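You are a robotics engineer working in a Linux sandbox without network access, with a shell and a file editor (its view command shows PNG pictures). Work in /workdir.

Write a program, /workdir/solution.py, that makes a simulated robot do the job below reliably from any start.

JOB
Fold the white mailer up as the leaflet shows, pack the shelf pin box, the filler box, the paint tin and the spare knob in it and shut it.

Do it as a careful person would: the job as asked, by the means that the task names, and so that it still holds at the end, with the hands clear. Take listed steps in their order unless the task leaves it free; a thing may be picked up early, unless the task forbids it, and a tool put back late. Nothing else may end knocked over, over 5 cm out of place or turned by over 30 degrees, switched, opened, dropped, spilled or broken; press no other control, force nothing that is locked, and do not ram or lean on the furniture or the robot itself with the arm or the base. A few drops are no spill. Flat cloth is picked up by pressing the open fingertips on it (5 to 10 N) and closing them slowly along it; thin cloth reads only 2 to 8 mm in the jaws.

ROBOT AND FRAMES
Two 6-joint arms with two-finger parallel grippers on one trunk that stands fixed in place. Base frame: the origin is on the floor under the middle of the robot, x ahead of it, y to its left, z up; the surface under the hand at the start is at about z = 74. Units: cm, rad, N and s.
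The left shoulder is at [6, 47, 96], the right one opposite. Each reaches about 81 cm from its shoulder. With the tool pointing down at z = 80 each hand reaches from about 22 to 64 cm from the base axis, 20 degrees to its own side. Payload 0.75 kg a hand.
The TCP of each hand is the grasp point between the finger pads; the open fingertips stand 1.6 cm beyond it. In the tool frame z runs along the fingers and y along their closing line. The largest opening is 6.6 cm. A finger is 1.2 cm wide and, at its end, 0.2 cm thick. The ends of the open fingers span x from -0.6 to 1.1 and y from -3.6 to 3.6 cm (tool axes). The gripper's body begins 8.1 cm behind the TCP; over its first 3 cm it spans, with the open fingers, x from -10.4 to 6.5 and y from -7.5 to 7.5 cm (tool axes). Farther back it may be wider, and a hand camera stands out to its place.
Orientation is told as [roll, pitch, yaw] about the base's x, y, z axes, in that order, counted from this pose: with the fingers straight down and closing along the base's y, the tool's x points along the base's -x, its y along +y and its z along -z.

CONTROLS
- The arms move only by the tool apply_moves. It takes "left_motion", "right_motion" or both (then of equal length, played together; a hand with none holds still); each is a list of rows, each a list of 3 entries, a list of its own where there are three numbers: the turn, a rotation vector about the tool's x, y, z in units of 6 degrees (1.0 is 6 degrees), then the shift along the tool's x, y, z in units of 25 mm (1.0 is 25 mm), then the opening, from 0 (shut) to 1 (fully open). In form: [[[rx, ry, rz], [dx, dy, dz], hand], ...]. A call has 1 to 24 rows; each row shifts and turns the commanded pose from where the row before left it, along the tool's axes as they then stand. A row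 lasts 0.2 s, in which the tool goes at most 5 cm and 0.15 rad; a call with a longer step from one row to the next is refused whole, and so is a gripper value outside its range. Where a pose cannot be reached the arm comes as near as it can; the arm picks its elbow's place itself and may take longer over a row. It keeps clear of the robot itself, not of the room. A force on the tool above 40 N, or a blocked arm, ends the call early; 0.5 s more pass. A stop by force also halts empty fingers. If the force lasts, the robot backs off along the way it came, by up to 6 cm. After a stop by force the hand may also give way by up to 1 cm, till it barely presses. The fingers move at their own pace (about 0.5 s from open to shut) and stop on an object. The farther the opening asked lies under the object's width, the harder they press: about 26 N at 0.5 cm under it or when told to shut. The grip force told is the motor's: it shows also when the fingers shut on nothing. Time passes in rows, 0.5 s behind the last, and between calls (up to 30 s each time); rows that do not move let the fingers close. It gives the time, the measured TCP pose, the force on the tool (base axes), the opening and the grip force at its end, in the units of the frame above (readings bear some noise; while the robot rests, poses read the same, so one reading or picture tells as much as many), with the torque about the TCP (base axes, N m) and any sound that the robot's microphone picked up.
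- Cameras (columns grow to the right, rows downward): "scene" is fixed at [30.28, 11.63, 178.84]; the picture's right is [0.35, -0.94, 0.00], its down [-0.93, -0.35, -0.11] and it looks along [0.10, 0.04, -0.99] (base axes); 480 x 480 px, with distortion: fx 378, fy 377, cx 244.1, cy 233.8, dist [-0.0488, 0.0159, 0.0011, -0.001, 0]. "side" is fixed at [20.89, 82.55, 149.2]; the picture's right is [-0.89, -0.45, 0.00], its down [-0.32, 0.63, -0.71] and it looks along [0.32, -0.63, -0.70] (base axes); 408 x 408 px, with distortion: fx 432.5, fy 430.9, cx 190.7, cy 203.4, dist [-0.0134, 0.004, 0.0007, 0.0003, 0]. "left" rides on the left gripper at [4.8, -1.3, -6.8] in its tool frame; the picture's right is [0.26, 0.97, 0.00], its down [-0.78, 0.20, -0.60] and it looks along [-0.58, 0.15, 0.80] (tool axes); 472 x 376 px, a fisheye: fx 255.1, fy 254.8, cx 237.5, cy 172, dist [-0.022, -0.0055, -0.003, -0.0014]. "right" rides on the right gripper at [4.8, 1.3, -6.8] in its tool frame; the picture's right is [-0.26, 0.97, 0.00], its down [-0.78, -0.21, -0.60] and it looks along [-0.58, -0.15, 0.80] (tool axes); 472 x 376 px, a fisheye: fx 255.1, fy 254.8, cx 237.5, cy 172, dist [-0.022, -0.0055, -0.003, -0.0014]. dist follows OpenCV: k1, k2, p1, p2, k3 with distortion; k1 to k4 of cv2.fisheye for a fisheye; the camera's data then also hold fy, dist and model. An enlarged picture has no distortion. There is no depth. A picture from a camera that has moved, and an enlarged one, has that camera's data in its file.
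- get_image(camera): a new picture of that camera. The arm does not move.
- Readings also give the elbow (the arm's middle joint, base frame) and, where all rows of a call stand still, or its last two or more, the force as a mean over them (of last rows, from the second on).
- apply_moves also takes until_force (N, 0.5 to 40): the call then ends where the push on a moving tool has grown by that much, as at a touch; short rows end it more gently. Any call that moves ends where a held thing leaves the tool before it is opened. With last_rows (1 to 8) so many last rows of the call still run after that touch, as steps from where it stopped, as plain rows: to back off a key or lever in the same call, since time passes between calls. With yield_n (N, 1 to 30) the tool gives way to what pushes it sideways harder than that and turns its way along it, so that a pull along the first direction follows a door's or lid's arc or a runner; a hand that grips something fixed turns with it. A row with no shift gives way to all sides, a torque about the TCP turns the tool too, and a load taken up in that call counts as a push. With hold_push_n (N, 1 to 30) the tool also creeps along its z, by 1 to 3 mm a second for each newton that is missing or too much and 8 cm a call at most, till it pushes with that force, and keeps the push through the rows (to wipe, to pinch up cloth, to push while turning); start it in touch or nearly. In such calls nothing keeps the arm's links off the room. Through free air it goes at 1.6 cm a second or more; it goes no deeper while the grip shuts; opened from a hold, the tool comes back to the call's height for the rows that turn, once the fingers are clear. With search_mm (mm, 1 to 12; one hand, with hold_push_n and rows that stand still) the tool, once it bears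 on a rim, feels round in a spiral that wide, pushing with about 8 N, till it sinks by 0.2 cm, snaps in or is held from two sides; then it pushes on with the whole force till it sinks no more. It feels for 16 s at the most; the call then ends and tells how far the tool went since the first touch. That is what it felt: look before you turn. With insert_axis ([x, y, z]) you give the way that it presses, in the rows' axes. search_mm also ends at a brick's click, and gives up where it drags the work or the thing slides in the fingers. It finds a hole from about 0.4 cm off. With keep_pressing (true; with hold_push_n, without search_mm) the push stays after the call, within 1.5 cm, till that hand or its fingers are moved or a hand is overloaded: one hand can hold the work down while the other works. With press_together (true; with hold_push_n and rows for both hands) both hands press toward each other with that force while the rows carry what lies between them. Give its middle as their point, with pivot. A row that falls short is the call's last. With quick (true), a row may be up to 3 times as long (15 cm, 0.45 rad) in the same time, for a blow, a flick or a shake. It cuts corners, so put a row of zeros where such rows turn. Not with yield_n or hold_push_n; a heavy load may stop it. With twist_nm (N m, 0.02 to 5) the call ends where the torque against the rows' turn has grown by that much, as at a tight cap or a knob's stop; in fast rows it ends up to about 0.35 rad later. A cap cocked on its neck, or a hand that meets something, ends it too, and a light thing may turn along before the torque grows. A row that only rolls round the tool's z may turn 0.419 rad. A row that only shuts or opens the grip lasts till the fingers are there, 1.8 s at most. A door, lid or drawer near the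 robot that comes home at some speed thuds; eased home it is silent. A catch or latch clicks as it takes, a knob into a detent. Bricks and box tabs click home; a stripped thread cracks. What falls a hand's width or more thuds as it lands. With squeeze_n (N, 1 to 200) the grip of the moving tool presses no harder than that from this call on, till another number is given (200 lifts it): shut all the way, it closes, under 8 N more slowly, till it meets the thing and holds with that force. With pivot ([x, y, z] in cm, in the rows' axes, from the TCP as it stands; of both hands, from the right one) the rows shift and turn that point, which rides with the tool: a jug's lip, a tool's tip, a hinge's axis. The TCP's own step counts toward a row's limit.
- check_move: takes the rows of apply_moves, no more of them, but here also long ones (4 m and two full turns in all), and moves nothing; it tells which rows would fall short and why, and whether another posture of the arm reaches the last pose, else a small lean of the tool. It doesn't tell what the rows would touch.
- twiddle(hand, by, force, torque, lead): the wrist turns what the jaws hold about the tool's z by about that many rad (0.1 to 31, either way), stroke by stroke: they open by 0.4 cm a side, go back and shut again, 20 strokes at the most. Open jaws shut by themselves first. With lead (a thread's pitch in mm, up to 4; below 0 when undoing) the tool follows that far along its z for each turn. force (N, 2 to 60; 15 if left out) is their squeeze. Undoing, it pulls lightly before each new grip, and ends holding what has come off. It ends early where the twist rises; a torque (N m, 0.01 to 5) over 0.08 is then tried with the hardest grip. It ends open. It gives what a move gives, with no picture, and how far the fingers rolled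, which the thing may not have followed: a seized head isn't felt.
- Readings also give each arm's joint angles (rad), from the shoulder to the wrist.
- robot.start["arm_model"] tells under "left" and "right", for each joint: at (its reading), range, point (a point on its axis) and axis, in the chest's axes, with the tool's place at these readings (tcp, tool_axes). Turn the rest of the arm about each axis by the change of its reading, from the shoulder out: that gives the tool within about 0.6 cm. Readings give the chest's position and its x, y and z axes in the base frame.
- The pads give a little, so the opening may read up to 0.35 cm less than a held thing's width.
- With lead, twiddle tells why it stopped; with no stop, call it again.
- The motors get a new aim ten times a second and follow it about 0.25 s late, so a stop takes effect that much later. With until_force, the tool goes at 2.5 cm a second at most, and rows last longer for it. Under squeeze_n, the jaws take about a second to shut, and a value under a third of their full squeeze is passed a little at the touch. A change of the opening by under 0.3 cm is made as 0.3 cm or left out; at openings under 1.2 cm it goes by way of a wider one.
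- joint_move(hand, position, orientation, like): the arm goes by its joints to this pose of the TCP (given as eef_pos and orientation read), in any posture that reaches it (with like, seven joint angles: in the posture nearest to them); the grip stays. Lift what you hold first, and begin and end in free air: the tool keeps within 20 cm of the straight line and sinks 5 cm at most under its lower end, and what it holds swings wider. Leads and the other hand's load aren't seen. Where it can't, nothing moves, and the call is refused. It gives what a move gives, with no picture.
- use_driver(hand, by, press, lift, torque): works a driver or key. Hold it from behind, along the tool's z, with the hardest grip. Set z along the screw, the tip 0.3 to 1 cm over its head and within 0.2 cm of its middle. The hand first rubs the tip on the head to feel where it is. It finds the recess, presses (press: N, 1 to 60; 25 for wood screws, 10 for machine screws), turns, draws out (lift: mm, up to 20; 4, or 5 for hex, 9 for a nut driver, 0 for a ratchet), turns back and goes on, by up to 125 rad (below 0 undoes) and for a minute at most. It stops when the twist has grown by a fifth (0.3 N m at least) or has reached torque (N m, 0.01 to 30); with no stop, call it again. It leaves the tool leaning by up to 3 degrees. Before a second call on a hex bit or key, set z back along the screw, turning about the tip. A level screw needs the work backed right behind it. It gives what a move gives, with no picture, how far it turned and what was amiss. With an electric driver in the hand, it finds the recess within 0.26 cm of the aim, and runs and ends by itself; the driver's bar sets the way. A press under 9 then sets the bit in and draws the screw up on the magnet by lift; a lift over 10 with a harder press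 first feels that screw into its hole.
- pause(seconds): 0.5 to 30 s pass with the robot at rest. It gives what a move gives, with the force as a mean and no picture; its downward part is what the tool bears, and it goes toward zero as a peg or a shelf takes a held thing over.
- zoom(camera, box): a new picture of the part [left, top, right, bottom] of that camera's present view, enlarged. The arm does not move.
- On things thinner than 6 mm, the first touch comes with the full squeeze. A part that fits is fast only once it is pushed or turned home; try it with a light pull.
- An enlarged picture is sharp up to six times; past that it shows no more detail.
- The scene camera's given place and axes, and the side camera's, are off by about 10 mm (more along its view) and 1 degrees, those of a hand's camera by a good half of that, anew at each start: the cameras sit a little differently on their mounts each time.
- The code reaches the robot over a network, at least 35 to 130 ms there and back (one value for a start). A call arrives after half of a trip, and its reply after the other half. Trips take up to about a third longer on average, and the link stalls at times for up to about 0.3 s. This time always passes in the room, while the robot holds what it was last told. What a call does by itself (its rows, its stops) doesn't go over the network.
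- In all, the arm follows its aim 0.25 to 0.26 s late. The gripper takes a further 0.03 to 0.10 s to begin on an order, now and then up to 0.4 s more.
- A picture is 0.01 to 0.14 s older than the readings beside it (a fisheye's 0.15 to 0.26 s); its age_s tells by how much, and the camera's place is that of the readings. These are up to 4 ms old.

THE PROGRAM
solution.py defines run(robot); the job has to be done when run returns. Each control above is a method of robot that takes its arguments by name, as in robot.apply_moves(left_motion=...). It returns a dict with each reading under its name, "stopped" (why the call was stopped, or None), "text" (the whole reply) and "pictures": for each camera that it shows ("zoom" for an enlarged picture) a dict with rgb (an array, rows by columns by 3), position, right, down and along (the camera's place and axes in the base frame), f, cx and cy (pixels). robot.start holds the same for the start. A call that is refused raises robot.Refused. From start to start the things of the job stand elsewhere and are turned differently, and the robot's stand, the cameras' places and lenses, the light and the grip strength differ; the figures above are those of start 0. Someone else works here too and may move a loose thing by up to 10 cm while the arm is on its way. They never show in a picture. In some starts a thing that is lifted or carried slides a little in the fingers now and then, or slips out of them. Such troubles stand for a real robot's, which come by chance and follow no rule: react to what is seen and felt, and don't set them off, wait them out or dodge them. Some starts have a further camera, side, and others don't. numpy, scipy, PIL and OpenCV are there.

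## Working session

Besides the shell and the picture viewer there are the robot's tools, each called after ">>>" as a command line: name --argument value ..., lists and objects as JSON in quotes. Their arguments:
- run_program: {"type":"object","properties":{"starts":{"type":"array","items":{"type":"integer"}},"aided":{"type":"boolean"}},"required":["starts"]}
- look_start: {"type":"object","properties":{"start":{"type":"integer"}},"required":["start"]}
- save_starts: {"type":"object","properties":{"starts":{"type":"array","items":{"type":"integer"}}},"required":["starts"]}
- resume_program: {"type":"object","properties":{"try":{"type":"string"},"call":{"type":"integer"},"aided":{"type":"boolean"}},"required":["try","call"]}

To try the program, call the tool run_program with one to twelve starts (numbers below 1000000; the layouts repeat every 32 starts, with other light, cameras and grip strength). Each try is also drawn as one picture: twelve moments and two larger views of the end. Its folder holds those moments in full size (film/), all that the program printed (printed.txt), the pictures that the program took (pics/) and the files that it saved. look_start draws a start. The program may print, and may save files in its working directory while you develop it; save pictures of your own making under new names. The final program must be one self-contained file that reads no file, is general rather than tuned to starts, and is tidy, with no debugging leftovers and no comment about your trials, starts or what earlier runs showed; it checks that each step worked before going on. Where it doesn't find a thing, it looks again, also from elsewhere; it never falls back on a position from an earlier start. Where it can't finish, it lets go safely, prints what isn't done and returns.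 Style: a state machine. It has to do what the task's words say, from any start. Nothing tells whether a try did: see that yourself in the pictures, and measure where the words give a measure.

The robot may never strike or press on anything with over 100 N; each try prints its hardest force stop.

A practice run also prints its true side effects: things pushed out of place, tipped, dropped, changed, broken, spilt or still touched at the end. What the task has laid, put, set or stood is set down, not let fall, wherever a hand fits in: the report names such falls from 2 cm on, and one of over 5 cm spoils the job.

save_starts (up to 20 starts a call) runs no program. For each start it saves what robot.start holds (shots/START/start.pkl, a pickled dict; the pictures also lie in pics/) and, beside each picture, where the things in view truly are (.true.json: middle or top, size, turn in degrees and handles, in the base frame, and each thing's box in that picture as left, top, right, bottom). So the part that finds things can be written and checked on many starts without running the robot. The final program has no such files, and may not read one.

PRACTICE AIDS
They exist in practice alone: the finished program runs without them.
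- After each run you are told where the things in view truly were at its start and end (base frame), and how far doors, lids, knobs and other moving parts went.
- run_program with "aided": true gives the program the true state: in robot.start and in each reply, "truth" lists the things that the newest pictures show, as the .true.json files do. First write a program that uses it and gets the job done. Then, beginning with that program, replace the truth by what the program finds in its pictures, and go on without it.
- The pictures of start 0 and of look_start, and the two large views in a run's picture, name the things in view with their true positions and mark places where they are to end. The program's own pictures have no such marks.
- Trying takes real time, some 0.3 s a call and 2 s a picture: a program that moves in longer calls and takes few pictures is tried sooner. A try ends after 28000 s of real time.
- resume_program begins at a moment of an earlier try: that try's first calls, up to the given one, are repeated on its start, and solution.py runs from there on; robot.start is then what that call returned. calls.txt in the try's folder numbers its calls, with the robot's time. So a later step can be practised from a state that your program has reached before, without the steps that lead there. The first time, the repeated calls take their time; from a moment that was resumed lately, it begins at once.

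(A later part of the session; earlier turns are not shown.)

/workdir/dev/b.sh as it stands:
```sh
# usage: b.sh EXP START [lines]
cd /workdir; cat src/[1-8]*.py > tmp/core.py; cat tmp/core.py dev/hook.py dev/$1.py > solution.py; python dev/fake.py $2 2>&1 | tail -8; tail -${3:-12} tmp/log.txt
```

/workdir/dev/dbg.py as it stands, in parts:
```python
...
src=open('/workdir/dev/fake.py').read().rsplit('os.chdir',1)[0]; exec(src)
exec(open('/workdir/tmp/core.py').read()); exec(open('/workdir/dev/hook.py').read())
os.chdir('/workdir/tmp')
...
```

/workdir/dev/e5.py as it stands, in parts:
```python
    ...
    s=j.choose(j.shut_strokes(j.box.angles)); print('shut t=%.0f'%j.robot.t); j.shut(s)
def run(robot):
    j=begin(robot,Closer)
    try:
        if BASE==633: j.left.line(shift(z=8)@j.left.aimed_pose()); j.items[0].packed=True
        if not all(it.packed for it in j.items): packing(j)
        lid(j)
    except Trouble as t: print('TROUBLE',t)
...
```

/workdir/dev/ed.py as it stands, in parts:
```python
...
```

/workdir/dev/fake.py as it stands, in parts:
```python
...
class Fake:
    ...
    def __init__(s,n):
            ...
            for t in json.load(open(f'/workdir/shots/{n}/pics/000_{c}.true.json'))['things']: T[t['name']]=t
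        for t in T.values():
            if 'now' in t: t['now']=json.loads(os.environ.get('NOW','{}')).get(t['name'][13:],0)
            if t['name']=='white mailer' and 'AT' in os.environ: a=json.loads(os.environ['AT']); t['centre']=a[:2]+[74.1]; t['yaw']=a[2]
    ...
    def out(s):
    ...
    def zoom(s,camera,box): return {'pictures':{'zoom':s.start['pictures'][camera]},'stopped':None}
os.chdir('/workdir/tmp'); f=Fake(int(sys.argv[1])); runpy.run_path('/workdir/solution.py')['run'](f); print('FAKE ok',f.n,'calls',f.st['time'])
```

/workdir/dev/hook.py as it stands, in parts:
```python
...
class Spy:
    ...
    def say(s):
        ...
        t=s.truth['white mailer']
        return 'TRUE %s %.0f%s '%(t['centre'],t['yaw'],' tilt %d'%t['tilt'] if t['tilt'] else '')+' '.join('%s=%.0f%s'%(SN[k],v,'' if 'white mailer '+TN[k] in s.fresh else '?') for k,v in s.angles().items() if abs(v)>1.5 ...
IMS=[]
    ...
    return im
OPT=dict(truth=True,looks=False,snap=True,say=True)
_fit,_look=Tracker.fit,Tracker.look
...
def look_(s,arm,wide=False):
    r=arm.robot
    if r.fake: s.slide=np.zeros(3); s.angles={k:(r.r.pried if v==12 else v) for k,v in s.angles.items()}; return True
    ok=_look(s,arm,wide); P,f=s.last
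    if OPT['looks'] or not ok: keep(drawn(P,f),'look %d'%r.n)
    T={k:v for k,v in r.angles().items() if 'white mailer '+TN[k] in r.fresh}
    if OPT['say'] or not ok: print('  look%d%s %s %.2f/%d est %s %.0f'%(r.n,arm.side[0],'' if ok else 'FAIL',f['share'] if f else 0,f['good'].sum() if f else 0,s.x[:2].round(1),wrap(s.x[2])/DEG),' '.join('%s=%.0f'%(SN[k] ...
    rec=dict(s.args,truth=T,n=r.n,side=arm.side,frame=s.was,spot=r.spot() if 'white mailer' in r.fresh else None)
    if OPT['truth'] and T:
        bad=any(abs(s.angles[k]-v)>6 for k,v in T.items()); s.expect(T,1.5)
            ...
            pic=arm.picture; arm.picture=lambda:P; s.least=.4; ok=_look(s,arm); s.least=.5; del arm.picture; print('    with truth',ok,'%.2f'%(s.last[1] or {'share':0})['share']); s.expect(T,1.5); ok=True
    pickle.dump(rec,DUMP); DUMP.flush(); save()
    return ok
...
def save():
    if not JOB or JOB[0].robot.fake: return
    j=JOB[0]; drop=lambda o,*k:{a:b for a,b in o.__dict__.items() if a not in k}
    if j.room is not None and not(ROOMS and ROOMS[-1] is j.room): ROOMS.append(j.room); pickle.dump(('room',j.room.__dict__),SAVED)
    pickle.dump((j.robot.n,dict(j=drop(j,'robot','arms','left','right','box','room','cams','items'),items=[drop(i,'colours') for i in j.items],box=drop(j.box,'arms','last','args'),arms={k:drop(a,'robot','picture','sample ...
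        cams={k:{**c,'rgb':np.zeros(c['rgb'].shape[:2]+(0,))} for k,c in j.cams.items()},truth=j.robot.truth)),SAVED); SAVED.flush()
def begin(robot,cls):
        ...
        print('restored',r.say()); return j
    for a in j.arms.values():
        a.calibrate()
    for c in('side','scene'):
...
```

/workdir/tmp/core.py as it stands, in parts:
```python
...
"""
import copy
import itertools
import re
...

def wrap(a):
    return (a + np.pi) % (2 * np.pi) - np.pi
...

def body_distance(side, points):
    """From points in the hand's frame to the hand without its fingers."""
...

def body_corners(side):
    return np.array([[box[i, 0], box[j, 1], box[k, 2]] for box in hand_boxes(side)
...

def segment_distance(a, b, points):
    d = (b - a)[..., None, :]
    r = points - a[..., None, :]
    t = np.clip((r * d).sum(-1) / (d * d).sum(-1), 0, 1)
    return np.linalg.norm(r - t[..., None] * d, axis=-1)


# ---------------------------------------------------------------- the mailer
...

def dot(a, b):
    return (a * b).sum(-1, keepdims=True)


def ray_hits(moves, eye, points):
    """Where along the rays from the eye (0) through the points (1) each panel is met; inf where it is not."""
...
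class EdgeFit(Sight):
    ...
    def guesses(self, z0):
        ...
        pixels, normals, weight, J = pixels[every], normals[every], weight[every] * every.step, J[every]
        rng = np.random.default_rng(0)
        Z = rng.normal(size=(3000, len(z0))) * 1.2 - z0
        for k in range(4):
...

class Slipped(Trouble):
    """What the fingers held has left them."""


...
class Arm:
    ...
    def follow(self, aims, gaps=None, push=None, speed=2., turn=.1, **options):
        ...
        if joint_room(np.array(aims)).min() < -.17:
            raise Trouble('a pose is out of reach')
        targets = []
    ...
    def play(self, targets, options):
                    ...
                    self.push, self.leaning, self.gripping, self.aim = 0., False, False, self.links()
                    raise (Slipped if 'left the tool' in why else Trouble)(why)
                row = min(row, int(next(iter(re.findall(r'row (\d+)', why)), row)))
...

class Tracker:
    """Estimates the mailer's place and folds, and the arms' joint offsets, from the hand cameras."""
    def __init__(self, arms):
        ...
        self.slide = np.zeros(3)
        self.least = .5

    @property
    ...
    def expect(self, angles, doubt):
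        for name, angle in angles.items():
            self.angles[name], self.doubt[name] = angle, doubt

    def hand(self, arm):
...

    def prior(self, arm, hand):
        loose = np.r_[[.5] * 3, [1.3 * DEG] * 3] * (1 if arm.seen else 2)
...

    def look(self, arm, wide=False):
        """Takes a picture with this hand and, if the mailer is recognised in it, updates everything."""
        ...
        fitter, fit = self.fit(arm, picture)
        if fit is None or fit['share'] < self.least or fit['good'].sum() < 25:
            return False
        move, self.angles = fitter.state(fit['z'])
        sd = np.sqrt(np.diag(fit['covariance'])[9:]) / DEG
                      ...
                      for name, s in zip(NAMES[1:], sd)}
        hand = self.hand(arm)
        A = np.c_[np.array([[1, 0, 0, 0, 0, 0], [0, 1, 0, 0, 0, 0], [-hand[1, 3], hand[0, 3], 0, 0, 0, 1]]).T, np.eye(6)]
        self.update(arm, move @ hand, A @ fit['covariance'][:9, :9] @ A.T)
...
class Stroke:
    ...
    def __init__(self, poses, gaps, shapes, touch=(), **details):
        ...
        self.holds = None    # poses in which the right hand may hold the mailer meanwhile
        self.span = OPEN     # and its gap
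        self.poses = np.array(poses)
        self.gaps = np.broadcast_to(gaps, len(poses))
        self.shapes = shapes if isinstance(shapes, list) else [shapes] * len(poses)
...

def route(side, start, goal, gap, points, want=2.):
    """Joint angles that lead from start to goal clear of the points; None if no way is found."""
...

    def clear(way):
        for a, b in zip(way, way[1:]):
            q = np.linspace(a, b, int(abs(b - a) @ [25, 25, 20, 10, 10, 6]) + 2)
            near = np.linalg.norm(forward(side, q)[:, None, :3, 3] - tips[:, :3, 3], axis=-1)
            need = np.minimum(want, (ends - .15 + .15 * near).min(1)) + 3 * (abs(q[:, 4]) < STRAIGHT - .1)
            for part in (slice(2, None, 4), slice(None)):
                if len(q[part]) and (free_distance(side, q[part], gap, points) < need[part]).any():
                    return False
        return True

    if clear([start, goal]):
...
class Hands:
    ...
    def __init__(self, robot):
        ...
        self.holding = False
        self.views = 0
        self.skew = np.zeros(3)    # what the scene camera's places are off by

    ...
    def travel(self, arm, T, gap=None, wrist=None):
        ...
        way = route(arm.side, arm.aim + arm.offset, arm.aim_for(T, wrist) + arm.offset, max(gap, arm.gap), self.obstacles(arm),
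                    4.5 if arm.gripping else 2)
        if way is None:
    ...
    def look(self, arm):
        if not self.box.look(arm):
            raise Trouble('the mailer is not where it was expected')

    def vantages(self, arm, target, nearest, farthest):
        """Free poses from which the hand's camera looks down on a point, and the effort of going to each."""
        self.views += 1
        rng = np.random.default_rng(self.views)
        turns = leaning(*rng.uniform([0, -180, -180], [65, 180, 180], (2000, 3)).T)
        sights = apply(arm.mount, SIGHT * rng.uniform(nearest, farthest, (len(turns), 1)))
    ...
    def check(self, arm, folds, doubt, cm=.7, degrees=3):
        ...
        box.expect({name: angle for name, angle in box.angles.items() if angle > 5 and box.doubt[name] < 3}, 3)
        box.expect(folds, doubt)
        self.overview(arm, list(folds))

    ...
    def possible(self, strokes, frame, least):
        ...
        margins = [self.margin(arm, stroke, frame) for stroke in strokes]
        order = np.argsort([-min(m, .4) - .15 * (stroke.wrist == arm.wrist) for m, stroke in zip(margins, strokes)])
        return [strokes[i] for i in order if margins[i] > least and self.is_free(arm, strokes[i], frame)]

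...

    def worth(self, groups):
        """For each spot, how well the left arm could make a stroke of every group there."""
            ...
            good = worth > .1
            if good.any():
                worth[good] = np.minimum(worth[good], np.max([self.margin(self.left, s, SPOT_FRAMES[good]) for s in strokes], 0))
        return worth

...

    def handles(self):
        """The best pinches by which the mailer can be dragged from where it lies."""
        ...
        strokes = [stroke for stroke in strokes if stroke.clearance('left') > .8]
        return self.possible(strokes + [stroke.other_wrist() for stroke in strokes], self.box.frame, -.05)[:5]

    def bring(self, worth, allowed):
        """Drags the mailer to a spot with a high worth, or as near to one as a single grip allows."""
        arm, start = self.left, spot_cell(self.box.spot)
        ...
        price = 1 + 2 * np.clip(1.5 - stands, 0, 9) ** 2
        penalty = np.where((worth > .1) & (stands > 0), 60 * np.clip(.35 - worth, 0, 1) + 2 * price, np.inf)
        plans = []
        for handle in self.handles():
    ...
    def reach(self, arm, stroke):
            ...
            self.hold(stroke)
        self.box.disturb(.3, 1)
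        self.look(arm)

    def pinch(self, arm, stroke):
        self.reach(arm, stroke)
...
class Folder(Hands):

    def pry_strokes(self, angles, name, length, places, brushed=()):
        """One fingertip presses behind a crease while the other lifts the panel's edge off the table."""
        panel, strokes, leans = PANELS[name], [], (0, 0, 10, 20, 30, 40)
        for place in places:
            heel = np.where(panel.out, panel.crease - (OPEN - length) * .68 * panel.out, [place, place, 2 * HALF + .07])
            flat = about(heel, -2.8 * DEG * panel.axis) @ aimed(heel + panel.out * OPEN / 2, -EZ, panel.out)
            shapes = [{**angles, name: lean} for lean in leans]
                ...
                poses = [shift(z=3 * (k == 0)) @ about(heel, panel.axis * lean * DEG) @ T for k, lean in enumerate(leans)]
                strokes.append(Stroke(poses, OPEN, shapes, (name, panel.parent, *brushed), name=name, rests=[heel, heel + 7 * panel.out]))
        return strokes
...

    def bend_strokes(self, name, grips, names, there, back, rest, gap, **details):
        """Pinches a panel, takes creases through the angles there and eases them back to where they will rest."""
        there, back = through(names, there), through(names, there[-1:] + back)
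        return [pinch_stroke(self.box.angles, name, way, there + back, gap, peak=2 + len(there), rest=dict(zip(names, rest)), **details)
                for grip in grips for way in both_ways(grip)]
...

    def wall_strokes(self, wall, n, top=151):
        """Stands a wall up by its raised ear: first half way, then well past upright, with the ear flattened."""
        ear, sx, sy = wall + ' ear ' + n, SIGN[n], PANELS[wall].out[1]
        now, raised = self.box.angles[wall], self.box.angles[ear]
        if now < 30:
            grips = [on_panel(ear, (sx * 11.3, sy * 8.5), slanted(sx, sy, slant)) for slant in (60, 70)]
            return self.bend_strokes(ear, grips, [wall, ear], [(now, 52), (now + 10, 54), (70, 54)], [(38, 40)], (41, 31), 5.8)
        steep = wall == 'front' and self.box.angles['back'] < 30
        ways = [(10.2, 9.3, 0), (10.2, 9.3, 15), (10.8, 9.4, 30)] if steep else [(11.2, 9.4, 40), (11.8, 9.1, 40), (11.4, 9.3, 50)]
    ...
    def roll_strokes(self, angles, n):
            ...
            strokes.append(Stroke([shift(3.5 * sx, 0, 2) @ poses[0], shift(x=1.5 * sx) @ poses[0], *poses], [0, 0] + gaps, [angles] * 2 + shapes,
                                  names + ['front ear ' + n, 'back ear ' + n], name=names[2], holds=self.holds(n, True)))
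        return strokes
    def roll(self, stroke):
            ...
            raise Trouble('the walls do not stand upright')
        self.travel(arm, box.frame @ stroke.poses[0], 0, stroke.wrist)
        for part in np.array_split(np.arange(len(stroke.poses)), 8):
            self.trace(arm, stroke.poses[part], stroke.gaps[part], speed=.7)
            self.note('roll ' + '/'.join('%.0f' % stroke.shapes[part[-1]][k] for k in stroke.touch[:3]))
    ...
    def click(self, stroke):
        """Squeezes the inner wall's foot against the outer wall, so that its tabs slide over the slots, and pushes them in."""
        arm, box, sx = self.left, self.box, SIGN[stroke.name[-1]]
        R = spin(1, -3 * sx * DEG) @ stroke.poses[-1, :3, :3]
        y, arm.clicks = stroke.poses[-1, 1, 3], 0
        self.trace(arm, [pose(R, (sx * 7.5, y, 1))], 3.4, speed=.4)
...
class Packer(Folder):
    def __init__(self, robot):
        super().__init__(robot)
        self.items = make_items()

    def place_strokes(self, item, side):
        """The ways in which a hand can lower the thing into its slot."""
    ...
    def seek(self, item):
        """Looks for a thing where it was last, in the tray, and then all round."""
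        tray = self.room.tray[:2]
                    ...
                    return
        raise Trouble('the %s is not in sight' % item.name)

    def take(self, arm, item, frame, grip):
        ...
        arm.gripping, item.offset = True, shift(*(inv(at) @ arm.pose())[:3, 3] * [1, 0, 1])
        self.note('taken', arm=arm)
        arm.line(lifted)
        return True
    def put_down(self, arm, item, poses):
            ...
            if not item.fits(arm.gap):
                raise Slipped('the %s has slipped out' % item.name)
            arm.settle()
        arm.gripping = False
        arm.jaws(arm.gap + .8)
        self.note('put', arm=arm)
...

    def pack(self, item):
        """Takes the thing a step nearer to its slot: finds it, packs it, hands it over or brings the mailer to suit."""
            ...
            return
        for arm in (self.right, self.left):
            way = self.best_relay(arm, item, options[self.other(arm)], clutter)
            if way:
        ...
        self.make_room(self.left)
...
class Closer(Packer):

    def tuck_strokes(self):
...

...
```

```bash
cd /workdir
python - <<'E'
exec(open('/workdir/dev/ed.py').read())
sub(K,"import copy\n","import collections\nimport copy\n")
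# tracker: rivals, locked angles
sub(A,"        self.least = .5\n","        self.rival = {}       # other folds that the last stroke may have left\n        self.locked = set()   # creases that the closed sides hold fast\n")
sub(A,"""        for name, angle in angles.items():
            self.angles[name], self.doubt[name] = angle, doubt
""","""        for name in set(angles) - self.locked:
            self.angles[name], self.doubt[name] = angles[name], doubt

    def lock(self, angles):
        self.expect(angles, 1)
        self.locked |= set(angles)
""")
cut(A,"    def prior(self","    def look(self",'''    def prior(self, arm, hand, folds=()):
        loose = np.r_[[.5] * 3, [1.3 * DEG] * 3] * (1 if arm.seen else 2)
        spread = np.r_[self.slide + 1e-3, loose, np.array(list(self.doubt.values())) * DEG]
        return hand @ arm.mount, hand[:3, 3], {**self.angles, **dict(folds)}, spread

    def fit(self, arm, picture):
        fitters = [EdgeFit(picture, *self.prior(arm, self.hand(arm), folds)) for folds in [{}, self.rival][:1 + bool(self.rival)]]
        return max([(fitter, fitter.solve()) for fitter in fitters], key=lambda pair: pair[1]['score'] if pair[1] else -np.inf)

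''')
sub(A,"fit['share'] < self.least","fit['share'] < LEAST_SHARE")
sub(A,"class Tracker:","LEAST_SHARE = .5    # of the edges that a picture should show\n\n\nclass Tracker:")
cut(A,"        move, self.angles = fitter","        hand = self.hand(arm)\n        A =",'''        move, angles = fitter.state(fit['z'])
        for name, sd in zip(NAMES[1:], np.sqrt(np.diag(fit['covariance'])[9:]) / DEG):
            measured = sd < .5 * self.doubt[name]
            self.expect({name: angles[name]}, max(1.5 * sd, .3 + .01 * angles[name]) if measured else self.doubt[name])
        self.rival = {}
''')
sub(A,'''class Slipped(Trouble):
    """What the fingers held has left them."""
''','''class Unseen(Trouble):
    """A picture does not show the mailer as it was expected."""
''')
sub(A,"raise (Slipped if 'left the tool' in why else Trouble)(why)","raise Trouble(why)")
sub(PK,"raise Slipped(","raise Trouble(")
sub(P,"        self.span = OPEN     # and its gap\n","        self.span = OPEN     # and its gap\n        self.rest = {}       # the folds that the stroke should leave\n")
sub(P,"def route(side, start, goal, gap, points, want=2.):","def route(side, start, goal, gap, points, want, rng):")
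sub(P,"    rng = np.random.default_rng(0)\n","")
sub(H,"4.5 if arm.gripping else 2)","4.5 if arm.gripping else 2, self.rng)")
sub(H,"        self.views = 0\n","""        self.rng = np.random.default_rng(0)
        self.setbacks = 0          # troubles since a step last went through
        self.sure = False          # the mailer has just been found unmoved, after a close look that did not show it
        self.under_way = {}        # the folds that the present stroke is making
""")
sub(H,"""        self.views += 1
        rng = np.random.default_rng(self.views)
""","        rng = self.rng\n")
sub(H,"""        if not self.box.look(arm):
            raise Trouble('the mailer is not where it was expected')""","""        if not self.box.look(arm) and not self.sure:
            raise Unseen('the mailer is not where it was expected')""")
sub(H,"""        box.expect(folds, doubt)
        self.overview(arm, list(folds))""","""        for name, angle in folds.items():
            box.expect({name: angle}, doubt if box.rival else max(doubt, abs(angle - box.angles[name]) / 3))
        self.under_way = {}
        self.overview(arm, set(folds) - box.locked)""")
sub(H,"        order = np.argsort([-min(m, .4) - .15 * (stroke.wrist == arm.wrist) for m, stroke in zip(margins, strokes)])",
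"        order = np.argsort([self.rng.uniform(0, .15 * self.setbacks) - min(m, .4) - .15 * (stroke.wrist == arm.wrist)\n                            for m, stroke in zip(margins, strokes)])")
sub(H,"""        self.box.disturb(.3, 1)
        self.look(arm)
""","""        self.box.disturb(.3, 1)
        self.look(arm)
        self.under_way = stroke.rest
""")
# strokes take the folds as an argument
sub(F,"def bend_strokes(self, name,","def bend_strokes(self, angles, name,")
sub(F,"pinch_stroke(self.box.angles, name, way","pinch_stroke(angles, name, way")
sub(F,"def wall_strokes(self, wall, n","def wall_strokes(self, angles, wall, n")
sub(F,"self.box.angles[wall], self.box.angles[ear]","angles[wall], angles[ear]")
sub(F,"self.bend_strokes(ear,","self.bend_strokes(angles, ear,",2)
sub(F,"self.box.angles['back'] < 30","angles['back'] < 30")
sub(LD,"""    def tuck_strokes(self):
        lid, tuck = self.box.angles['lid'], self.box.angles['tuck']""","""    def tuck_strokes(self, angles):
        lid, tuck = angles['lid'], angles['tuck']""")
sub(LD,"self.bend_strokes('tuck'","self.bend_strokes(angles, 'tuck'")
sub(LD,"top=166","top=161")
sub(F,"def pry_strokes(self, angles, name, length, places, brushed=()):","def pry_strokes(self, angles, ears):")
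cut(F,"        panel, strokes, leans =","            flat = about(heel",'''        strokes, leans = [], (0, 0, 10, 20, 30, 40)
        for name in ears:
            panel = PANELS[name]
            heel = np.array([7.44 * panel.out[0], 7.8 * np.sign(panel.crease[1]), 2 * HALF + .07])
''')
sub(F,"(name, panel.parent, *brushed)","(name, panel.parent)")
sub(F,"lifts the panel's edge","lifts the ear's edge")
sub(F,"name=names[2], holds=self.holds(n, True)))","name=names[2], holds=self.holds(n, True),\n                                  rest=dict(zip(names, (52, 45, 50)))))")
sub(F,"""        self.travel(arm, box.frame @ stroke.poses[0], 0, stroke.wrist)
        for part in np.array_split(np.arange(len(stroke.poses)), 8):""","""        self.travel(arm, box.frame @ stroke.poses[0], 0, stroke.wrist)
        self.under_way, arm.clicks = stroke.rest, 0
        for part in np.array_split(np.arange(len(stroke.poses)), 3):""")
cut(F,"        y, arm.clicks = stroke.poses[-1, 1, 3], 0",None,'''        y = stroke.poses[-1, 1, 3]
        for height in (1, .6, .3):
            self.trace(arm, [pose(R, (sx * 7.5, y, height))], 3.4, push=0, speed=.4)
            self.note('low', snap=False)
            self.trace(arm, [pose(R, (sx * 8.5, y, height + .1))], .9, speed=.15, squeeze_n=40)
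            arm.jaws(0, 40, 6)
            self.note('squeezed')
            if not arm.clicks:
                arm.jaws(0, 7, 4)
                self.trace(arm, [pose(R, (sx * 8.5, y, height - .4))], push=12, speed=.1)
                self.note('pushed', snap=False)
            if arm.clicks:
                break
        self.let_go(arm, 3, 7)
        self.release()
        box.rival = {**stroke.rest, 'front': box.angles['front'], 'back': box.angles['back']}
        box.expect({'front': 89.5, 'back': 89.5, 'top ' + n: 83}, 6)
        self.check(arm, {'outer ' + n: 90, 'inner ' + n: 97}, 8)
        if box.angles['outer ' + n] > 80 and (arm.clicks or box.angles['top ' + n] + box.angles['inner ' + n] > 172):
            box.lock(dict.fromkeys(['front', 'back', *stroke.touch], 89.7))
''')
sub(F,"arm, box, sx = self.left, self.box, SIGN[stroke.name[-1]]\n","arm, box, n = self.left, self.box, stroke.name[-1]\n        sx = SIGN[n]\n")
sub(LD,"        self.check(arm, {'lid': 75, 'tuck': 80}, 20)\n","        self.box.rival = stroke.rest\n        self.box.expect({'tuck': 88}, 6)\n        self.check(arm, {'lid': 88}, 7)\n")
sub(LD,"peak=len(path) + 1))","peak=len(path) + 1, rest={'lid': 48, 'tuck': 58}))")
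# carrying
sub(PK,"        self.items = make_items()\n","        self.items = make_items()\n        self.carried = None    # the hand's side, the thing and where it was gripped\n")
sub(PK,"        self.note('taken', arm=arm)\n","        self.carried = arm.side, item, at\n        self.note('taken', arm=arm, snap=False)\n")
sub(PK,"        arm.gripping = False\n        arm.jaws(arm.gap + .8)","        arm.gripping, self.carried = False, None\n        arm.jaws(arm.gap + .8)")
sub(PK,"    def pack(self, item):",'''    def put_back(self):
        """After trouble on the way: sets a thing that is still held down where it came from, or notes where it fell."""
        side, item, at = self.carried
        arm = self.arms[side]
        arm.wait(1)
        item.last, item.missed = arm.pose()[:3, 3], []
        if item.fits(arm.gap):
            arm.resync()
            arm.gripping, item.last = True, at[:3, 3]
            self.travel(arm, shift(z=7) @ at, 0, 1)
            self.put_down(arm, item, [shift(z=7) @ at, at])
        self.carried = None

    def over_mailer(self, point, margin=0.):
        return within(PANELS['floor'].outline, apply(inv(self.box.frame), [point])[:, :2], -margin)[0]

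    def pack(self, item):''')
sub(PK,"        raise Trouble('the %s is not in sight' % item.name)","""        item.packed = item.last is not None and self.over_mailer(item.last, 2)
        if not item.packed:
            raise Trouble('the %s is not in sight' % item.name)""")
sub(PK,'in the tray, and then all round."""','in the tray, and all round; one that is nowhere else fell into the mailer."""')
sub(PK,"""        for arm in (self.right, self.left):
            way =""","""        if self.over_mailer(item.frame[:3, 3]):
            item.slot, item.frame, item.packed = inv(self.box.frame) @ item.frame, None, True
            return
        for arm in (self.right, self.left):
            way =""")
open(J,'w').write('''

# ---------------------------------------------------------------- the job

class GiveUp(Exception):
    """A part of the job has been tried often enough."""


class Job(Closer):
    """The state machine. A state makes one stroke at a time, and names the next state once its part is seen to be done."""

    PARTS = {'prepare': 'getting ready', 'find': 'finding the mailer', 'stand_walls': 'standing the front and back walls up',
             'turn_ears': 'turning the ears in', 'close_sides': 'closing the sides', 'pack_things': 'packing the things',
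             'fold_wings': "folding the lid's wings", 'fold_tuck': 'folding the tuck flap', 'shut_lid': 'shutting the lid'}

    def __init__(self, robot):
        super().__init__(robot)
        self.state, self.upset = 'prepare', None
        self.tries = collections.Counter()
        self.folded = set()

    def attempt(self, what, most):
        self.tries[what] += 1
        if self.tries[what] > most:
            raise GiveUp('too many tries (%s)' % what)

    def unfolded(self, names, least, most_tries):
        """The first of these creases that has not yet been seen at the least angle; late tries are judged more mildly."""
        for name in names:
            if self.box.angles[name] > least - 6 * (self.tries[name] >= most_tries - 1):
                self.folded.add(name)
            if name not in self.folded:
                self.attempt(name, most_tries)
                return name
        return None

    def sides(self):
        """The mailer's sides, that toward the left arm first."""
        return 'RL' if np.sin(self.box.spot[2]) > 0 else 'LR'

    # the states

    def prepare(self):
        for arm in self.arms.values():
            arm.calibrate()
        return 'find'

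    def find(self):
        self.survey(np.array([46, 28]), 32 + 10 * self.setbacks, np.arange(-180, 180, 5) * DEG)
        return 'stand_walls'

    def stand_walls(self):
        angles, wall = self.box.angles, self.unfolded(['front', 'back'], 73, 13)
        if wall is None:
            return 'turn_ears'
        ears = sorted([wall + ' ear ' + n for n in SIGN], key=angles.get)
        n = ears[1][-1]
        if angles[wall] > 30:
            self.bend(self.choose(self.wall_strokes(angles, wall, n)))
        elif angles[ears[1]] > 19.5:
            self.bend(self.choose(self.wall_strokes(angles, wall, n), lambda: [self.wall_strokes({**angles, wall: 38, ears[1]: 31}, wall, n)]))
        else:
            strokes = self.fitting(self.pry_strokes(angles, [name for name in NAMES if ' ear ' in name and angles[PANELS[name].parent] < 30]))
            strokes = [stroke for stroke in self.possible(strokes, self.box.frame, .03) if stroke.name in ears or not self.handles()]
            self.pry(max(strokes, key=lambda stroke: (stroke.name in ears, angles[stroke.name] > 3)) if strokes
                     else self.choose(self.pry_strokes(angles, ears)))
        return 'stand_walls'

    def turn_ears(self):
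        angles = self.box.angles
        ear = self.unfolded([wall + ' ear ' + n for n in self.sides() for wall in ('back', 'front')], 73, 5)
        if ear is None:
            return 'close_sides'
        n = ear[-1]
        ready = {**angles, 'front': 85, 'back': 85, 'back ear ' + n: 88, 'front ear ' + n: 88}

        def later():
            groups = [self.ear_strokes({**angles, ear: 88}, 'front', n)] if ear.startswith('back') else []
            if 'front ear ' + OPPOSITE[n] in self.folded:
                groups += [self.roll_strokes({**ready, 'outer ' + n: 23}, n), self.tilt_strokes(ready, n)]
            return groups
        self.sweep(self.choose(self.ear_strokes(angles, PANELS[ear].parent, n), later))
        return 'turn_ears'

    def close_sides(self):
        angles = self.box.angles
        n = next((n for n in self.sides() if 'outer ' + n not in self.box.locked), None)
        if n is None:
            return 'pack_things'
        sprung = {name for name in self.folded if ' ear ' in name and angles[name] < 55}
        if sprung and not self.box.locked:
            self.folded -= sprung
            return 'turn_ears'
        if self.unfolded(['outer ' + n], 12, 5):
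            self.bend(self.choose(self.tilt_strokes(angles, n), lambda: [self.roll_strokes({**angles, 'outer ' + n: 23}, n)]), 0)
        else:
            self.attempt('side ' + n, 5)
            self.roll(self.choose(self.roll_strokes(angles, n)))
        return 'close_sides'

    def pack_things(self):
        item = next((item for item in self.items if not item.packed), None)
        if item is None:
            return 'fold_wings'
        self.attempt(item.name, 16)
        self.pack(item)
        return 'pack_things'

    def fold_wings(self):
        angles, wing = self.box.angles, self.unfolded(['wing ' + n for n in self.sides()], 88, 5)
        if wing is None:
            return 'fold_tuck'
        ready = {**angles, wing: 95}
        last = 'wing ' + OPPOSITE[wing[-1]] in self.folded
        self.sweep(self.choose(self.wing_strokes(angles, wing[-1], 161 if angles[wing] < 70 else 170),
                               lambda: [self.tuck_strokes(ready), self.shut_strokes({**ready, 'tuck': 60})] if last else []))
        return 'fold_wings'

    def fold_tuck(self):
        angles = self.box.angles
        if not self.unfolded(['tuck'], 42, 5):
            return 'shut_lid'
        self.bend(self.choose(self.tuck_strokes(angles), lambda: [self.shut_strokes({**angles, 'tuck': 60})]), 4)
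        return 'fold_tuck'

    def shut_lid(self):
        if not self.unfolded(['lid'], 86, 6):
            return None
        self.shut(self.choose(self.shut_strokes(self.box.angles)))
        return 'shut_lid'

    # trouble

    def let_all_go(self):
        if self.carried:
            self.put_back()
        self.holding = False
        for arm in self.arms.values():
            if arm.reading[2, 3] < TABLE + 16 or arm.gripping:
                self.back_off(arm)

    def recover(self):
        """Frees the hands and finds the mailer and its folds anew, if need be with the scene camera."""
        box, was = self.box, self.box.spot.copy()
        self.let_all_go()
        if self.room is None or self.setbacks > 2:
            for arm in self.arms.values():
                self.park(arm)
        if self.room is not None:
            self.make_room(self.left)
            try:
                self.check(self.left, {name: (box.angles[name] + angle) / 2 for name, angle in self.under_way.items()}, 18, 3, 10)
            except Trouble:
                self.park(self.left)
                self.survey(box.spot, 22, box.spot[2] + np.arange(-60, 61, 5) * DEG * min(self.setbacks, 3))
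        self.sure = isinstance(self.upset, Unseen) and np.linalg.norm((box.spot - was) * [1, 1, 15]) < 1.2
        self.upset = None

    def step(self):
        try:
            if self.upset:
                self.recover()
            self.state = getattr(self, self.state)()
            self.setbacks, self.sure = 0, False
        except (Trouble, ValueError, self.robot.Refused) as trouble:
            print('Trouble while %s: %s' % (self.PARTS[self.state], trouble))
            self.upset, self.setbacks = trouble, self.setbacks + 1
            self.attempt(self.PARTS[self.state], 9)

    def run(self):
        try:
            while self.state:
                self.step()
            print('The mailer is folded, packed and shut.')
        except GiveUp as why:
            parts = list(self.PARTS)
            print('Giving up after %s. Not done: %s.' % (why, '; '.join(self.PARTS[part] for part in parts[parts.index(self.state):])))
        for last_step in [self.let_all_go] * bool(self.state) + [lambda: self.make_room(self.right), lambda: self.make_room(self.left)]:
            try:
                last_step()
            except (Trouble, self.robot.Refused) as trouble:
                print('While drawing the hands back:', trouble)


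def run(robot):
    Job(robot).run()
''')
# hook
sub(HK,"OPT=dict(truth=True,","OPT=dict(truth=False,")
cut(HK,"    if OPT['truth'] and T:","    pickle.dump(rec","")
sub(HK,"    if OPT['looks'] or not ok: keep(drawn(P,f),'look %d'%r.n)\n","")
sub(HK,"    if OPT['say'] or not ok:","    if OPT['looks'] or not ok or any(abs(s.angles[k]-v)>8 and s.doubt[k]<3 and k not in s.locked for k,v in T.items()): keep(drawn(P,f),'look %d'%r.n)\n    if OPT['say'] or not ok:")
sub(HK,"' '.join('%s=%.0f'%(SN[k],v) for k,v in s.angles.items() if (abs(v-T.get(k,v))>3 if T else abs(v)>1.5))","' '.join('%s=%.0f~%.0f'%(SN[k],v,s.doubt[k]) for k,v in s.angles.items() if k not in s.locked and (abs(v-T.get(k,v))>3 if T else abs(v)>1.5))")
sub(HK,"for k,v in s.angles().items() if abs(v)>1.5)","for k,v in s.angles().items() if abs(v)>1.5 and not(JOB and k in JOB[0].box.locked and 78<v<102))")
sub(HK,"s.slide=np.zeros(3); s.angles=","s.slide=np.zeros(3); s.rival={}; s.doubt=dict.fromkeys(s.doubt,1); s.angles=")
sub(HK,"'room','cams','items')","'room','cams','items','carried','upset')")
sub(HK,"if not JOB or JOB[0].robot.fake: return","if not JOB or JOB[0].robot.fake or JOB[0].room is None: return")
open('/workdir/dev/hook.py','a').write('''import time,traceback
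_step=Job.step; LIMIT=dict(troubles=8,stop=None)
def step_(s):
    print('STATE',s.state,'t=%.0f n=%d cpu=%.0f wall=%.0f'%(s.robot.t,s.robot.n,time.process_time(),time.time()-T0)); save()
    if s.state==LIMIT['stop']: raise SystemExit
    _step(s)
    if s.upset:
        print('   at',' < '.join('%s'%f.name for f in traceback.extract_tb(s.upset.__traceback__)[::-1][:7]),type(s.upset).__name__); s.note('trouble'); LIMIT['troubles']-=1
        if LIMIT['troubles']<0: raise GiveUp('dev limit')
Job.step=step_; T0=time.time()
_reach=Hands.reach
def reach_(s,arm,stroke): print(' stroke',getattr(stroke,'name',''),{SN[k]:round(v) for k,v in stroke.rest.items()},'w%d m%.2f'%(stroke.wrist,s.margin(arm,stroke,s.box.frame))); _reach(s,arm,stroke)
Hands.reach=reach_
_survey=Hands.survey
def survey_(j,*a):
    r=j.robot
    if not r.fake: print(' survey'); return _survey(j,*a)
    if j.room is None:
        P=j.cams['scene']; v=TopView(P,camera_pose(P)); flat=dict.fromkeys(NAMES[1:],0.); t=r.r.home; sp=v.find(v.white,faces(flat),t,6,t[2]+np.arange(-5,6,5)*DEG)[0]
        j.room=Room(TopView(P,shift(*(t-sp)[:2])@camera_pose(P)),t,flat); j.box.x[:3]=r.spot()
    j.park(j.right); j.overview(j.left)
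Hands.survey=survey_
''')
cut(HK,"    for a in j.arms.values():\n        a.calibrate()","import time",'''    j.cams={c:p for c,p in r.start['pictures'].items() if c in('side','scene')}
    return j
''')
sub('dev/fake.py',"        for t in T.values():\n","        t=T['white mailer']; s.home=np.array([*t['centre'][:2],t['yaw']*L.D])\n        for t in T.values():\n")
sub('dev/fake.py',"os.chdir('/workdir/tmp')","os.makedirs(os.environ.get('WD','/workdir/tmp'),exist_ok=True); os.chdir(os.environ.get('WD','/workdir/tmp'))")
open('/workdir/dev/e6.py','w').write('''def run(robot):
    j=begin(robot,Job)
    try: j.run()
    except SystemExit: pass
    j.note('end'); print('END t=%.0f cpu=%.0f wall=%.0f'%(j.robot.t,time.process_time(),time.time()-T0))
''')
E
export OMP_NUM_THREADS=1; time sh dev/b.sh e6 29 200 | cut -c1-110 | grep -v "^ stroke front {}\|^ stroke.*{} " | paste - - | head -50
```

```text
FAKE ok 397 calls 562.5999999999909	STATE prepare t=0 n=0 cpu=1 wall=0
STATE find t=1 n=6 cpu=1 wall=0	STATE stand_walls t=4 n=8 cpu=2 wall=1
    miss out 0.97 along -0.76 z -1.17 tilt 2.0 F [-0. -0.  1.] push 12	    miss out 0.67 along -0.53 z -0.83 tilt 1.4 F [-0. -0.  1.] push 12
STATE stand_walls t=11 n=19 cpu=2 wall=2	drag by front ear L to [  38.   26. -110.]
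 stroke front ear L {'F': 41, 'feL': 31} w1 m0.30	STATE stand_walls t=31 n=37 cpu=7 wall=6
 stroke front ear L {'F': 87, 'feL': 3} w1 m0.17	STATE stand_walls t=49 n=48 cpu=8 wall=7
    miss out -0.03 along -1.50 z -1.46 tilt 0.0 F [-0. -0.  1.] push 12	    miss out -0.02 along -1.05 z -1.03 tilt 0.0 F [-0. -0.  1.] push 12
STATE stand_walls t=59 n=60 cpu=8 wall=7	 stroke back ear L {'B': 41, 'beL': 31} w1 m0.12
STATE stand_walls t=76 n=70 cpu=9 wall=9	drag by front to [ 40.  24. -90.]
 stroke back ear L {'B': 87, 'beL': 3} w1 m0.34	STATE stand_walls t=107 n=91 cpu=16 wall=16
STATE turn_ears t=107 n=91 cpu=16 wall=16	drag by front to [  44.   24. -120.]
 stroke back ear L {'beL': 88, 'B': 83} w1 m0.23	STATE turn_ears t=137 n=109 cpu=54 wall=53
 stroke front ear L {'feL': 88, 'F': 83} w1 m0.27	STATE turn_ears t=148 n=114 cpu=55 wall=54
drag by front to [36. 20. 80.]	 stroke back ear R {'beR': 88, 'B': 79} w1 m0.23
STATE turn_ears t=181 n=135 cpu=62 wall=62	 stroke front ear R {'feR': 88, 'F': 79} w1 m0.23
STATE turn_ears t=196 n=142 cpu=63 wall=63	STATE close_sides t=196 n=142 cpu=63 wall=63
 stroke front {'oR': 23, 'F': 84} w1 m0.57	STATE close_sides t=214 n=154 cpu=64 wall=64
STATE close_sides t=264 n=188 cpu=66 wall=65	 stroke front {'oL': 23, 'F': 84} w1 m0.25
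STATE close_sides t=276 n=197 cpu=66 wall=66	drag by front to [  40.   16. -100.]
STATE close_sides t=337 n=236 cpu=70 wall=69	STATE pack_things t=337 n=236 cpu=70 wall=69
STATE pack_things t=343 n=238 cpu=70 wall=69	STATE pack_things t=357 n=250 cpu=74 wall=73
STATE pack_things t=374 n=265 cpu=77 wall=76	STATE pack_things t=387 n=279 cpu=89 wall=88
STATE pack_things t=403 n=293 cpu=93 wall=93	STATE pack_things t=424 n=308 cpu=98 wall=98
STATE pack_things t=442 n=322 cpu=100 wall=99	STATE pack_things t=459 n=335 cpu=104 wall=103
STATE fold_wings t=459 n=335 cpu=104 wall=103	 stroke wing L {'wL': 92, 'L': 0} w1 m0.24
STATE fold_wings t=482 n=347 cpu=121 wall=121	drag by front to [40. 12. 60.]
 stroke wing R {'wR': 92, 'L': 0} w1 m0.34	Trouble while folding the lid's wings: no free way for the right hand
   at travel < hold < reach < reach_ < sweep < fold_wings < step Trouble	STATE fold_wings t=505 n=361 cpu=192 wall=192
 stroke wing R {'wR': 92, 'L': 0} w1 m0.34	Trouble while folding the lid's wings: no free way for the right hand
   at travel < hold < reach < reach_ < sweep < fold_wings < step Trouble	STATE fold_wings t=516 n=368 cpu=252 wall=251
 stroke wing R {'wR': 92, 'L': 0} w1 m0.34	Trouble while folding the lid's wings: no free way for the right hand
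   at travel < hold < reach < reach_ < sweep < fold_wings < step Trouble	STATE fold_wings t=528 n=376 cpu=313 wall=312
 stroke wing R {'wR': 92, 'L': 0} w1 m0.34	Trouble while folding the lid's wings: no free way for the right hand
   at travel < hold < reach < reach_ < sweep < fold_wings < step Trouble	STATE fold_wings t=542 n=384 cpu=371 wall=370
 stroke wing R {'wR': 92, 'L': 0} w1 m0.34	Trouble while folding the lid's wings: no free way for the right hand
   at travel < hold < reach < reach_ < sweep < fold_wings < step Trouble	STATE fold_wings t=550 n=392 cpu=431 wall=430
Giving up after too many tries (wing R). Not done: folding the lid's wings; folding the tuck flap; shutting th	END t=563 cpu=431 wall=431
real	7m11.827s
user	7m8.684s
sys	0m2.922s
```

```bash
cd /workdir && python - <<'E'
exec(open('/workdir/dev/ed.py').read())
cut(K,"def body_distance","def body_corners",'''def outside(x, y, z):
    """The signed distance from a box, given how far a point lies beyond its faces in three directions."""
    return (np.sqrt(np.maximum(x, 0) ** 2 + np.maximum(y, 0) ** 2 + np.maximum(z, 0) ** 2)
            + np.minimum(np.maximum(np.maximum(x, y), z), 0))


def columns(points):
    return np.ascontiguousarray(np.moveaxis(points, -1, 0), np.float32)


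def body_distance(side, points):
    """From points in the hand's frame to the hand without its fingers."""
    points = columns(points)
    return np.min([outside(*(np.maximum(low - v, v - high) for v, low, high in zip(points, *box)))
                   for box in hand_boxes(side).tolist()], 0)


def finger_distance(points, gap):
    x, y, z = columns(points)
    y, depth = abs(y) - float(gap) / 2, np.clip(-z, 0, 6.5)
    return outside(np.maximum(x - .2 * depth, -x - .35 * depth) - .5, np.maximum(.096 * depth - y, y - .2 - .42 * depth),
                   np.maximum(z, -z - 10))


''')
cut(K,"def segment_distance",None,'''def segment_distance(a, b, points):
    length = np.linalg.norm(b - a, axis=-1, keepdims=True)
    way = (b - a) / length
    along = way @ points.T - dot(a, way)
    square = (points ** 2).sum(1) - 2 * a @ points.T + dot(a, a)
    return np.sqrt(abs(square - along ** 2 + (along - np.clip(along, 0, length)) ** 2))
''')
sub(V,"def dot(a, b):\n    return (a * b).sum(-1, keepdims=True)\n\n\n","")
sub(K,"def wrap(a):","def dot(a, b):\n    return (a * b).sum(-1, keepdims=True)\n\n\ndef wrap(a):")
sub(P,"""    def clear(way):
        for a, b in zip(way, way[1:]):
            q = np.linspace(a, b, int(abs(b - a) @ [25, 25, 20, 10, 10, 6]) + 2)
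            near = np.linalg.norm(forward(side, q)[:, None, :3, 3] - tips[:, :3, 3], axis=-1)
            need = np.minimum(want, (ends - .15 + .15 * near).min(1)) + 3 * (abs(q[:, 4]) < STRAIGHT - .1)
            for part in (slice(2, None, 4), slice(None)):
                if len(q[part]) and (free_distance(side, q[part], gap, points) < need[part]).any():
                    return False
        return True
""","""    def clear(way):
        steps = np.vstack([np.linspace(a, b, int(abs(b - a) @ [25, 25, 20, 10, 10, 6]) + 6) for a, b in zip(way, way[1:])])
        for q in (steps[5::16], steps[3::4], steps):
            near = np.linalg.norm(forward(side, q)[:, None, :3, 3] - tips[:, :3, 3], axis=-1)
            need = np.minimum(want, (ends - .15 + .15 * near).min(1)) + 3 * (abs(q[:, 4]) < STRAIGHT - .1)
            if (free_distance(side, q, gap, points) < need).any():
                return False
        return True
""")
sub(H,"""            if good.any():
                worth[good] = np.minimum(worth[good], np.max([self.margin(self.left, s, SPOT_FRAMES[good]) for s in strokes], 0))
""","""            frames, best = SPOT_FRAMES[good], np.full(good.sum(), -1.)
            for stroke in strokes:
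                hopeful = np.flatnonzero(best < worth[good])
                for T in stroke.poses[[len(stroke.poses) * 2 // 3, 0]]:
                    hopeful = hopeful[reach_margin('left', frames[hopeful, None] @ T, stroke.wrist) > np.maximum(best[hopeful], .1)]
                best[hopeful] = np.maximum(best[hopeful], self.margin(self.left, stroke, frames[hopeful]))
            worth[good] = np.minimum(worth[good], best)
""")
cut(H,"    def worth(self, groups):","    def handles(self):",'''    def worth(self, strokes, worth):
        """Lowers each spot's worth to how well the left arm could make one of the strokes there."""
        worth = worth.copy()
        if strokes[0].holds is not None:
            good = worth > .1
            worth[good] = np.minimum(worth[good], self.hold_margins(strokes[0].holds, SPOT_FRAMES[good])[1].max(-1))
        good = worth > .1
        frames, best = SPOT_FRAMES[good], np.full(good.sum(), -1.)
        for stroke in strokes:
            hopeful = np.flatnonzero(best < worth[good])
            for T in stroke.poses[[len(stroke.poses) * 2 // 3, 0]]:
                hopeful = hopeful[reach_margin('left', frames[hopeful, None] @ T, stroke.wrist) > np.maximum(best[hopeful], .1)]
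            best[hopeful] = np.maximum(best[hopeful], self.margin(self.left, stroke, frames[hopeful]))
        worth[good] = np.minimum(worth[good], best)
        return worth

    def free_spots(self):
        return np.where(self.room.margin(self.box.angles, SPOT_FRAMES) > 0, .35, -1)

    def choose(self, strokes, later=tuple):
        """The best of the strokes; first the mailer is dragged round, if need be, to where the later ones also suit."""
        strokes = self.fitting(strokes)
        for least in (.08, .02, .02, 0):
            for stroke in self.possible(strokes, self.box.frame, least):
                return stroke
            groups, worth = [strokes], self.worth(strokes, self.free_spots())
            for group in map(self.fitting, later()):
                both = self.worth(group, worth)
                if (both > .1).sum() > 3:
                    groups, worth = groups + [group], np.where(both > .1, both, np.minimum(worth, .1 + worth / 100))
            self.bring(worth, lambda cell: any(self.possible(strokes, SPOT_FRAMES[cell], .1, 1)))
        raise Trouble('no place is found for the mailer')

''')
sub(H,"""            groups, worth = [strokes], self.worth(strokes, self.free_spots())
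            for group in map(self.fitting, later()):
                both = self.worth(group, worth)
                if (both > .1).sum() > 3:
                    groups, worth = groups + [group], np.where(both > .1, both, np.minimum(worth, .1 + worth / 100))
            self.bring(worth, lambda cell: any(self.possible(strokes, SPOT_FRAMES[cell], .1, 1)))
""","""            worth = self.worth(strokes, self.free_spots())
            penalty = np.where(worth > .1, 60 * (.35 - worth), np.inf)
            for group in later():
                then = self.worth(self.fitting(group), worth)
                penalty += np.where(then > .1, 50 * (.35 - then), 35)
            self.bring(penalty, lambda cell: any(self.possible(strokes, SPOT_FRAMES[cell], .1)))
""")
sub(H,"        return [strokes[i] for i in order if margins[i] > least and self.is_free(arm, strokes[i], frame)]","        return (strokes[i] for i in order if margins[i] > least and self.is_free(arm, strokes[i], frame))")
sub(H,"return self.possible(strokes + [stroke.other_wrist() for stroke in strokes], self.box.frame, -.05)[:5]","return list(itertools.islice(self.possible(strokes + [stroke.other_wrist() for stroke in strokes], self.box.frame, -.05), 5))")
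sub(H,'''    def bring(self, worth, allowed):
        """Drags the mailer to a spot with a high worth,''','''    def bring(self, penalty, allowed):
        """Drags the mailer to an allowed spot with a low penalty,''')
sub(H,"        penalty = np.where((worth > .1) & (stands > 0), 60 * np.clip(.35 - worth, 0, 1) + 2 * price, np.inf)\n","        penalty = penalty + 2 * price\n")
cut(PK,"        self.bring(np.where(SPOTS",None,'''        worth = self.worth(strokes, self.free_spots()) * (SPOTS[..., 1] > min(self.box.spot[1] + 9, 36))
        self.bring(np.where(worth > .1, 60 * (.35 - worth), np.inf), lambda cell: any(self.possible(strokes, SPOT_FRAMES[cell], .1)))
''')
sub(HK,"LIMIT=dict(troubles=8,","LIMIT=dict(troubles=int(os.environ.get('TROUBLES',8)),")
E
cat > dev/prof.sh <<'E'
cd /workdir; export OMP_NUM_THREADS=1; cat src/[1-8]*.py > tmp/core.py; cat tmp/core.py dev/hook.py dev/e6.py > solution.py
TROUBLES=0 python -m cProfile -o /workdir/tmp/prof dev/fake.py $1 2>&1 | tail -5; grep -A1 "Troub\|END" tmp/log.txt | cut -c1-150
python -c "
import pstats; s=pstats.Stats('/workdir/tmp/prof'); R=sorted([(v[3],v[2],v[0],k[2]) for k,v in s.stats.items() if 'solution' in k[0] and k[2][0]!='<'],reverse=True)
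print(' | '.join('%s %.0f/%.0f x%d'%(r[3],r[0],r[1],r[2]) for r in R[3:40]))"
E
sh dev/prof.sh 29
```

```text
FAKE ok 408 calls 572.5999999999932
END t=573 cpu=56 wall=55
step 55/0 x35 | choose 18/0 x16 | pack_things 16/0 x9 | pack 16/0 x8 | travel 15/0 x83 | route 13/0 x83 | turn_ears 13/0 x5 | bring 12/0 x7 | overview 11/0 x17 | check 11/0 x16 | viewpoints 11/0 x17 | promise 10/0 x1119 | clear 9/0 x4835 | view 9/1 x1119 | clearance 9/0 x2860 | reach_ 9/0 x23 | reach 9/0 x23 | place_options 9/0 x14 | free_distance 9/0 x5231 | place_strokes 9/0 x14 | sweep 8/0 x6 | reach_margin 8/0 x2939 | stand_walls 8/0 x7 | stand_room 7/2 x8170 | bend 6/0 x7 | apply 6/6 x58999 | fold_wings 6/0 x3 | edges_in_sight 6/0 x1119 | placed 6/1 x14817 | close_sides 5/0 x5 | margin 5/0 x758 | card 5/0 x10818 | body_distance 5/0 x16527 | fold_tuck 5/0 x2 | pinch 5/0 x14 | ray_hits 4/1 x1119 | about 4/1 x238465
```

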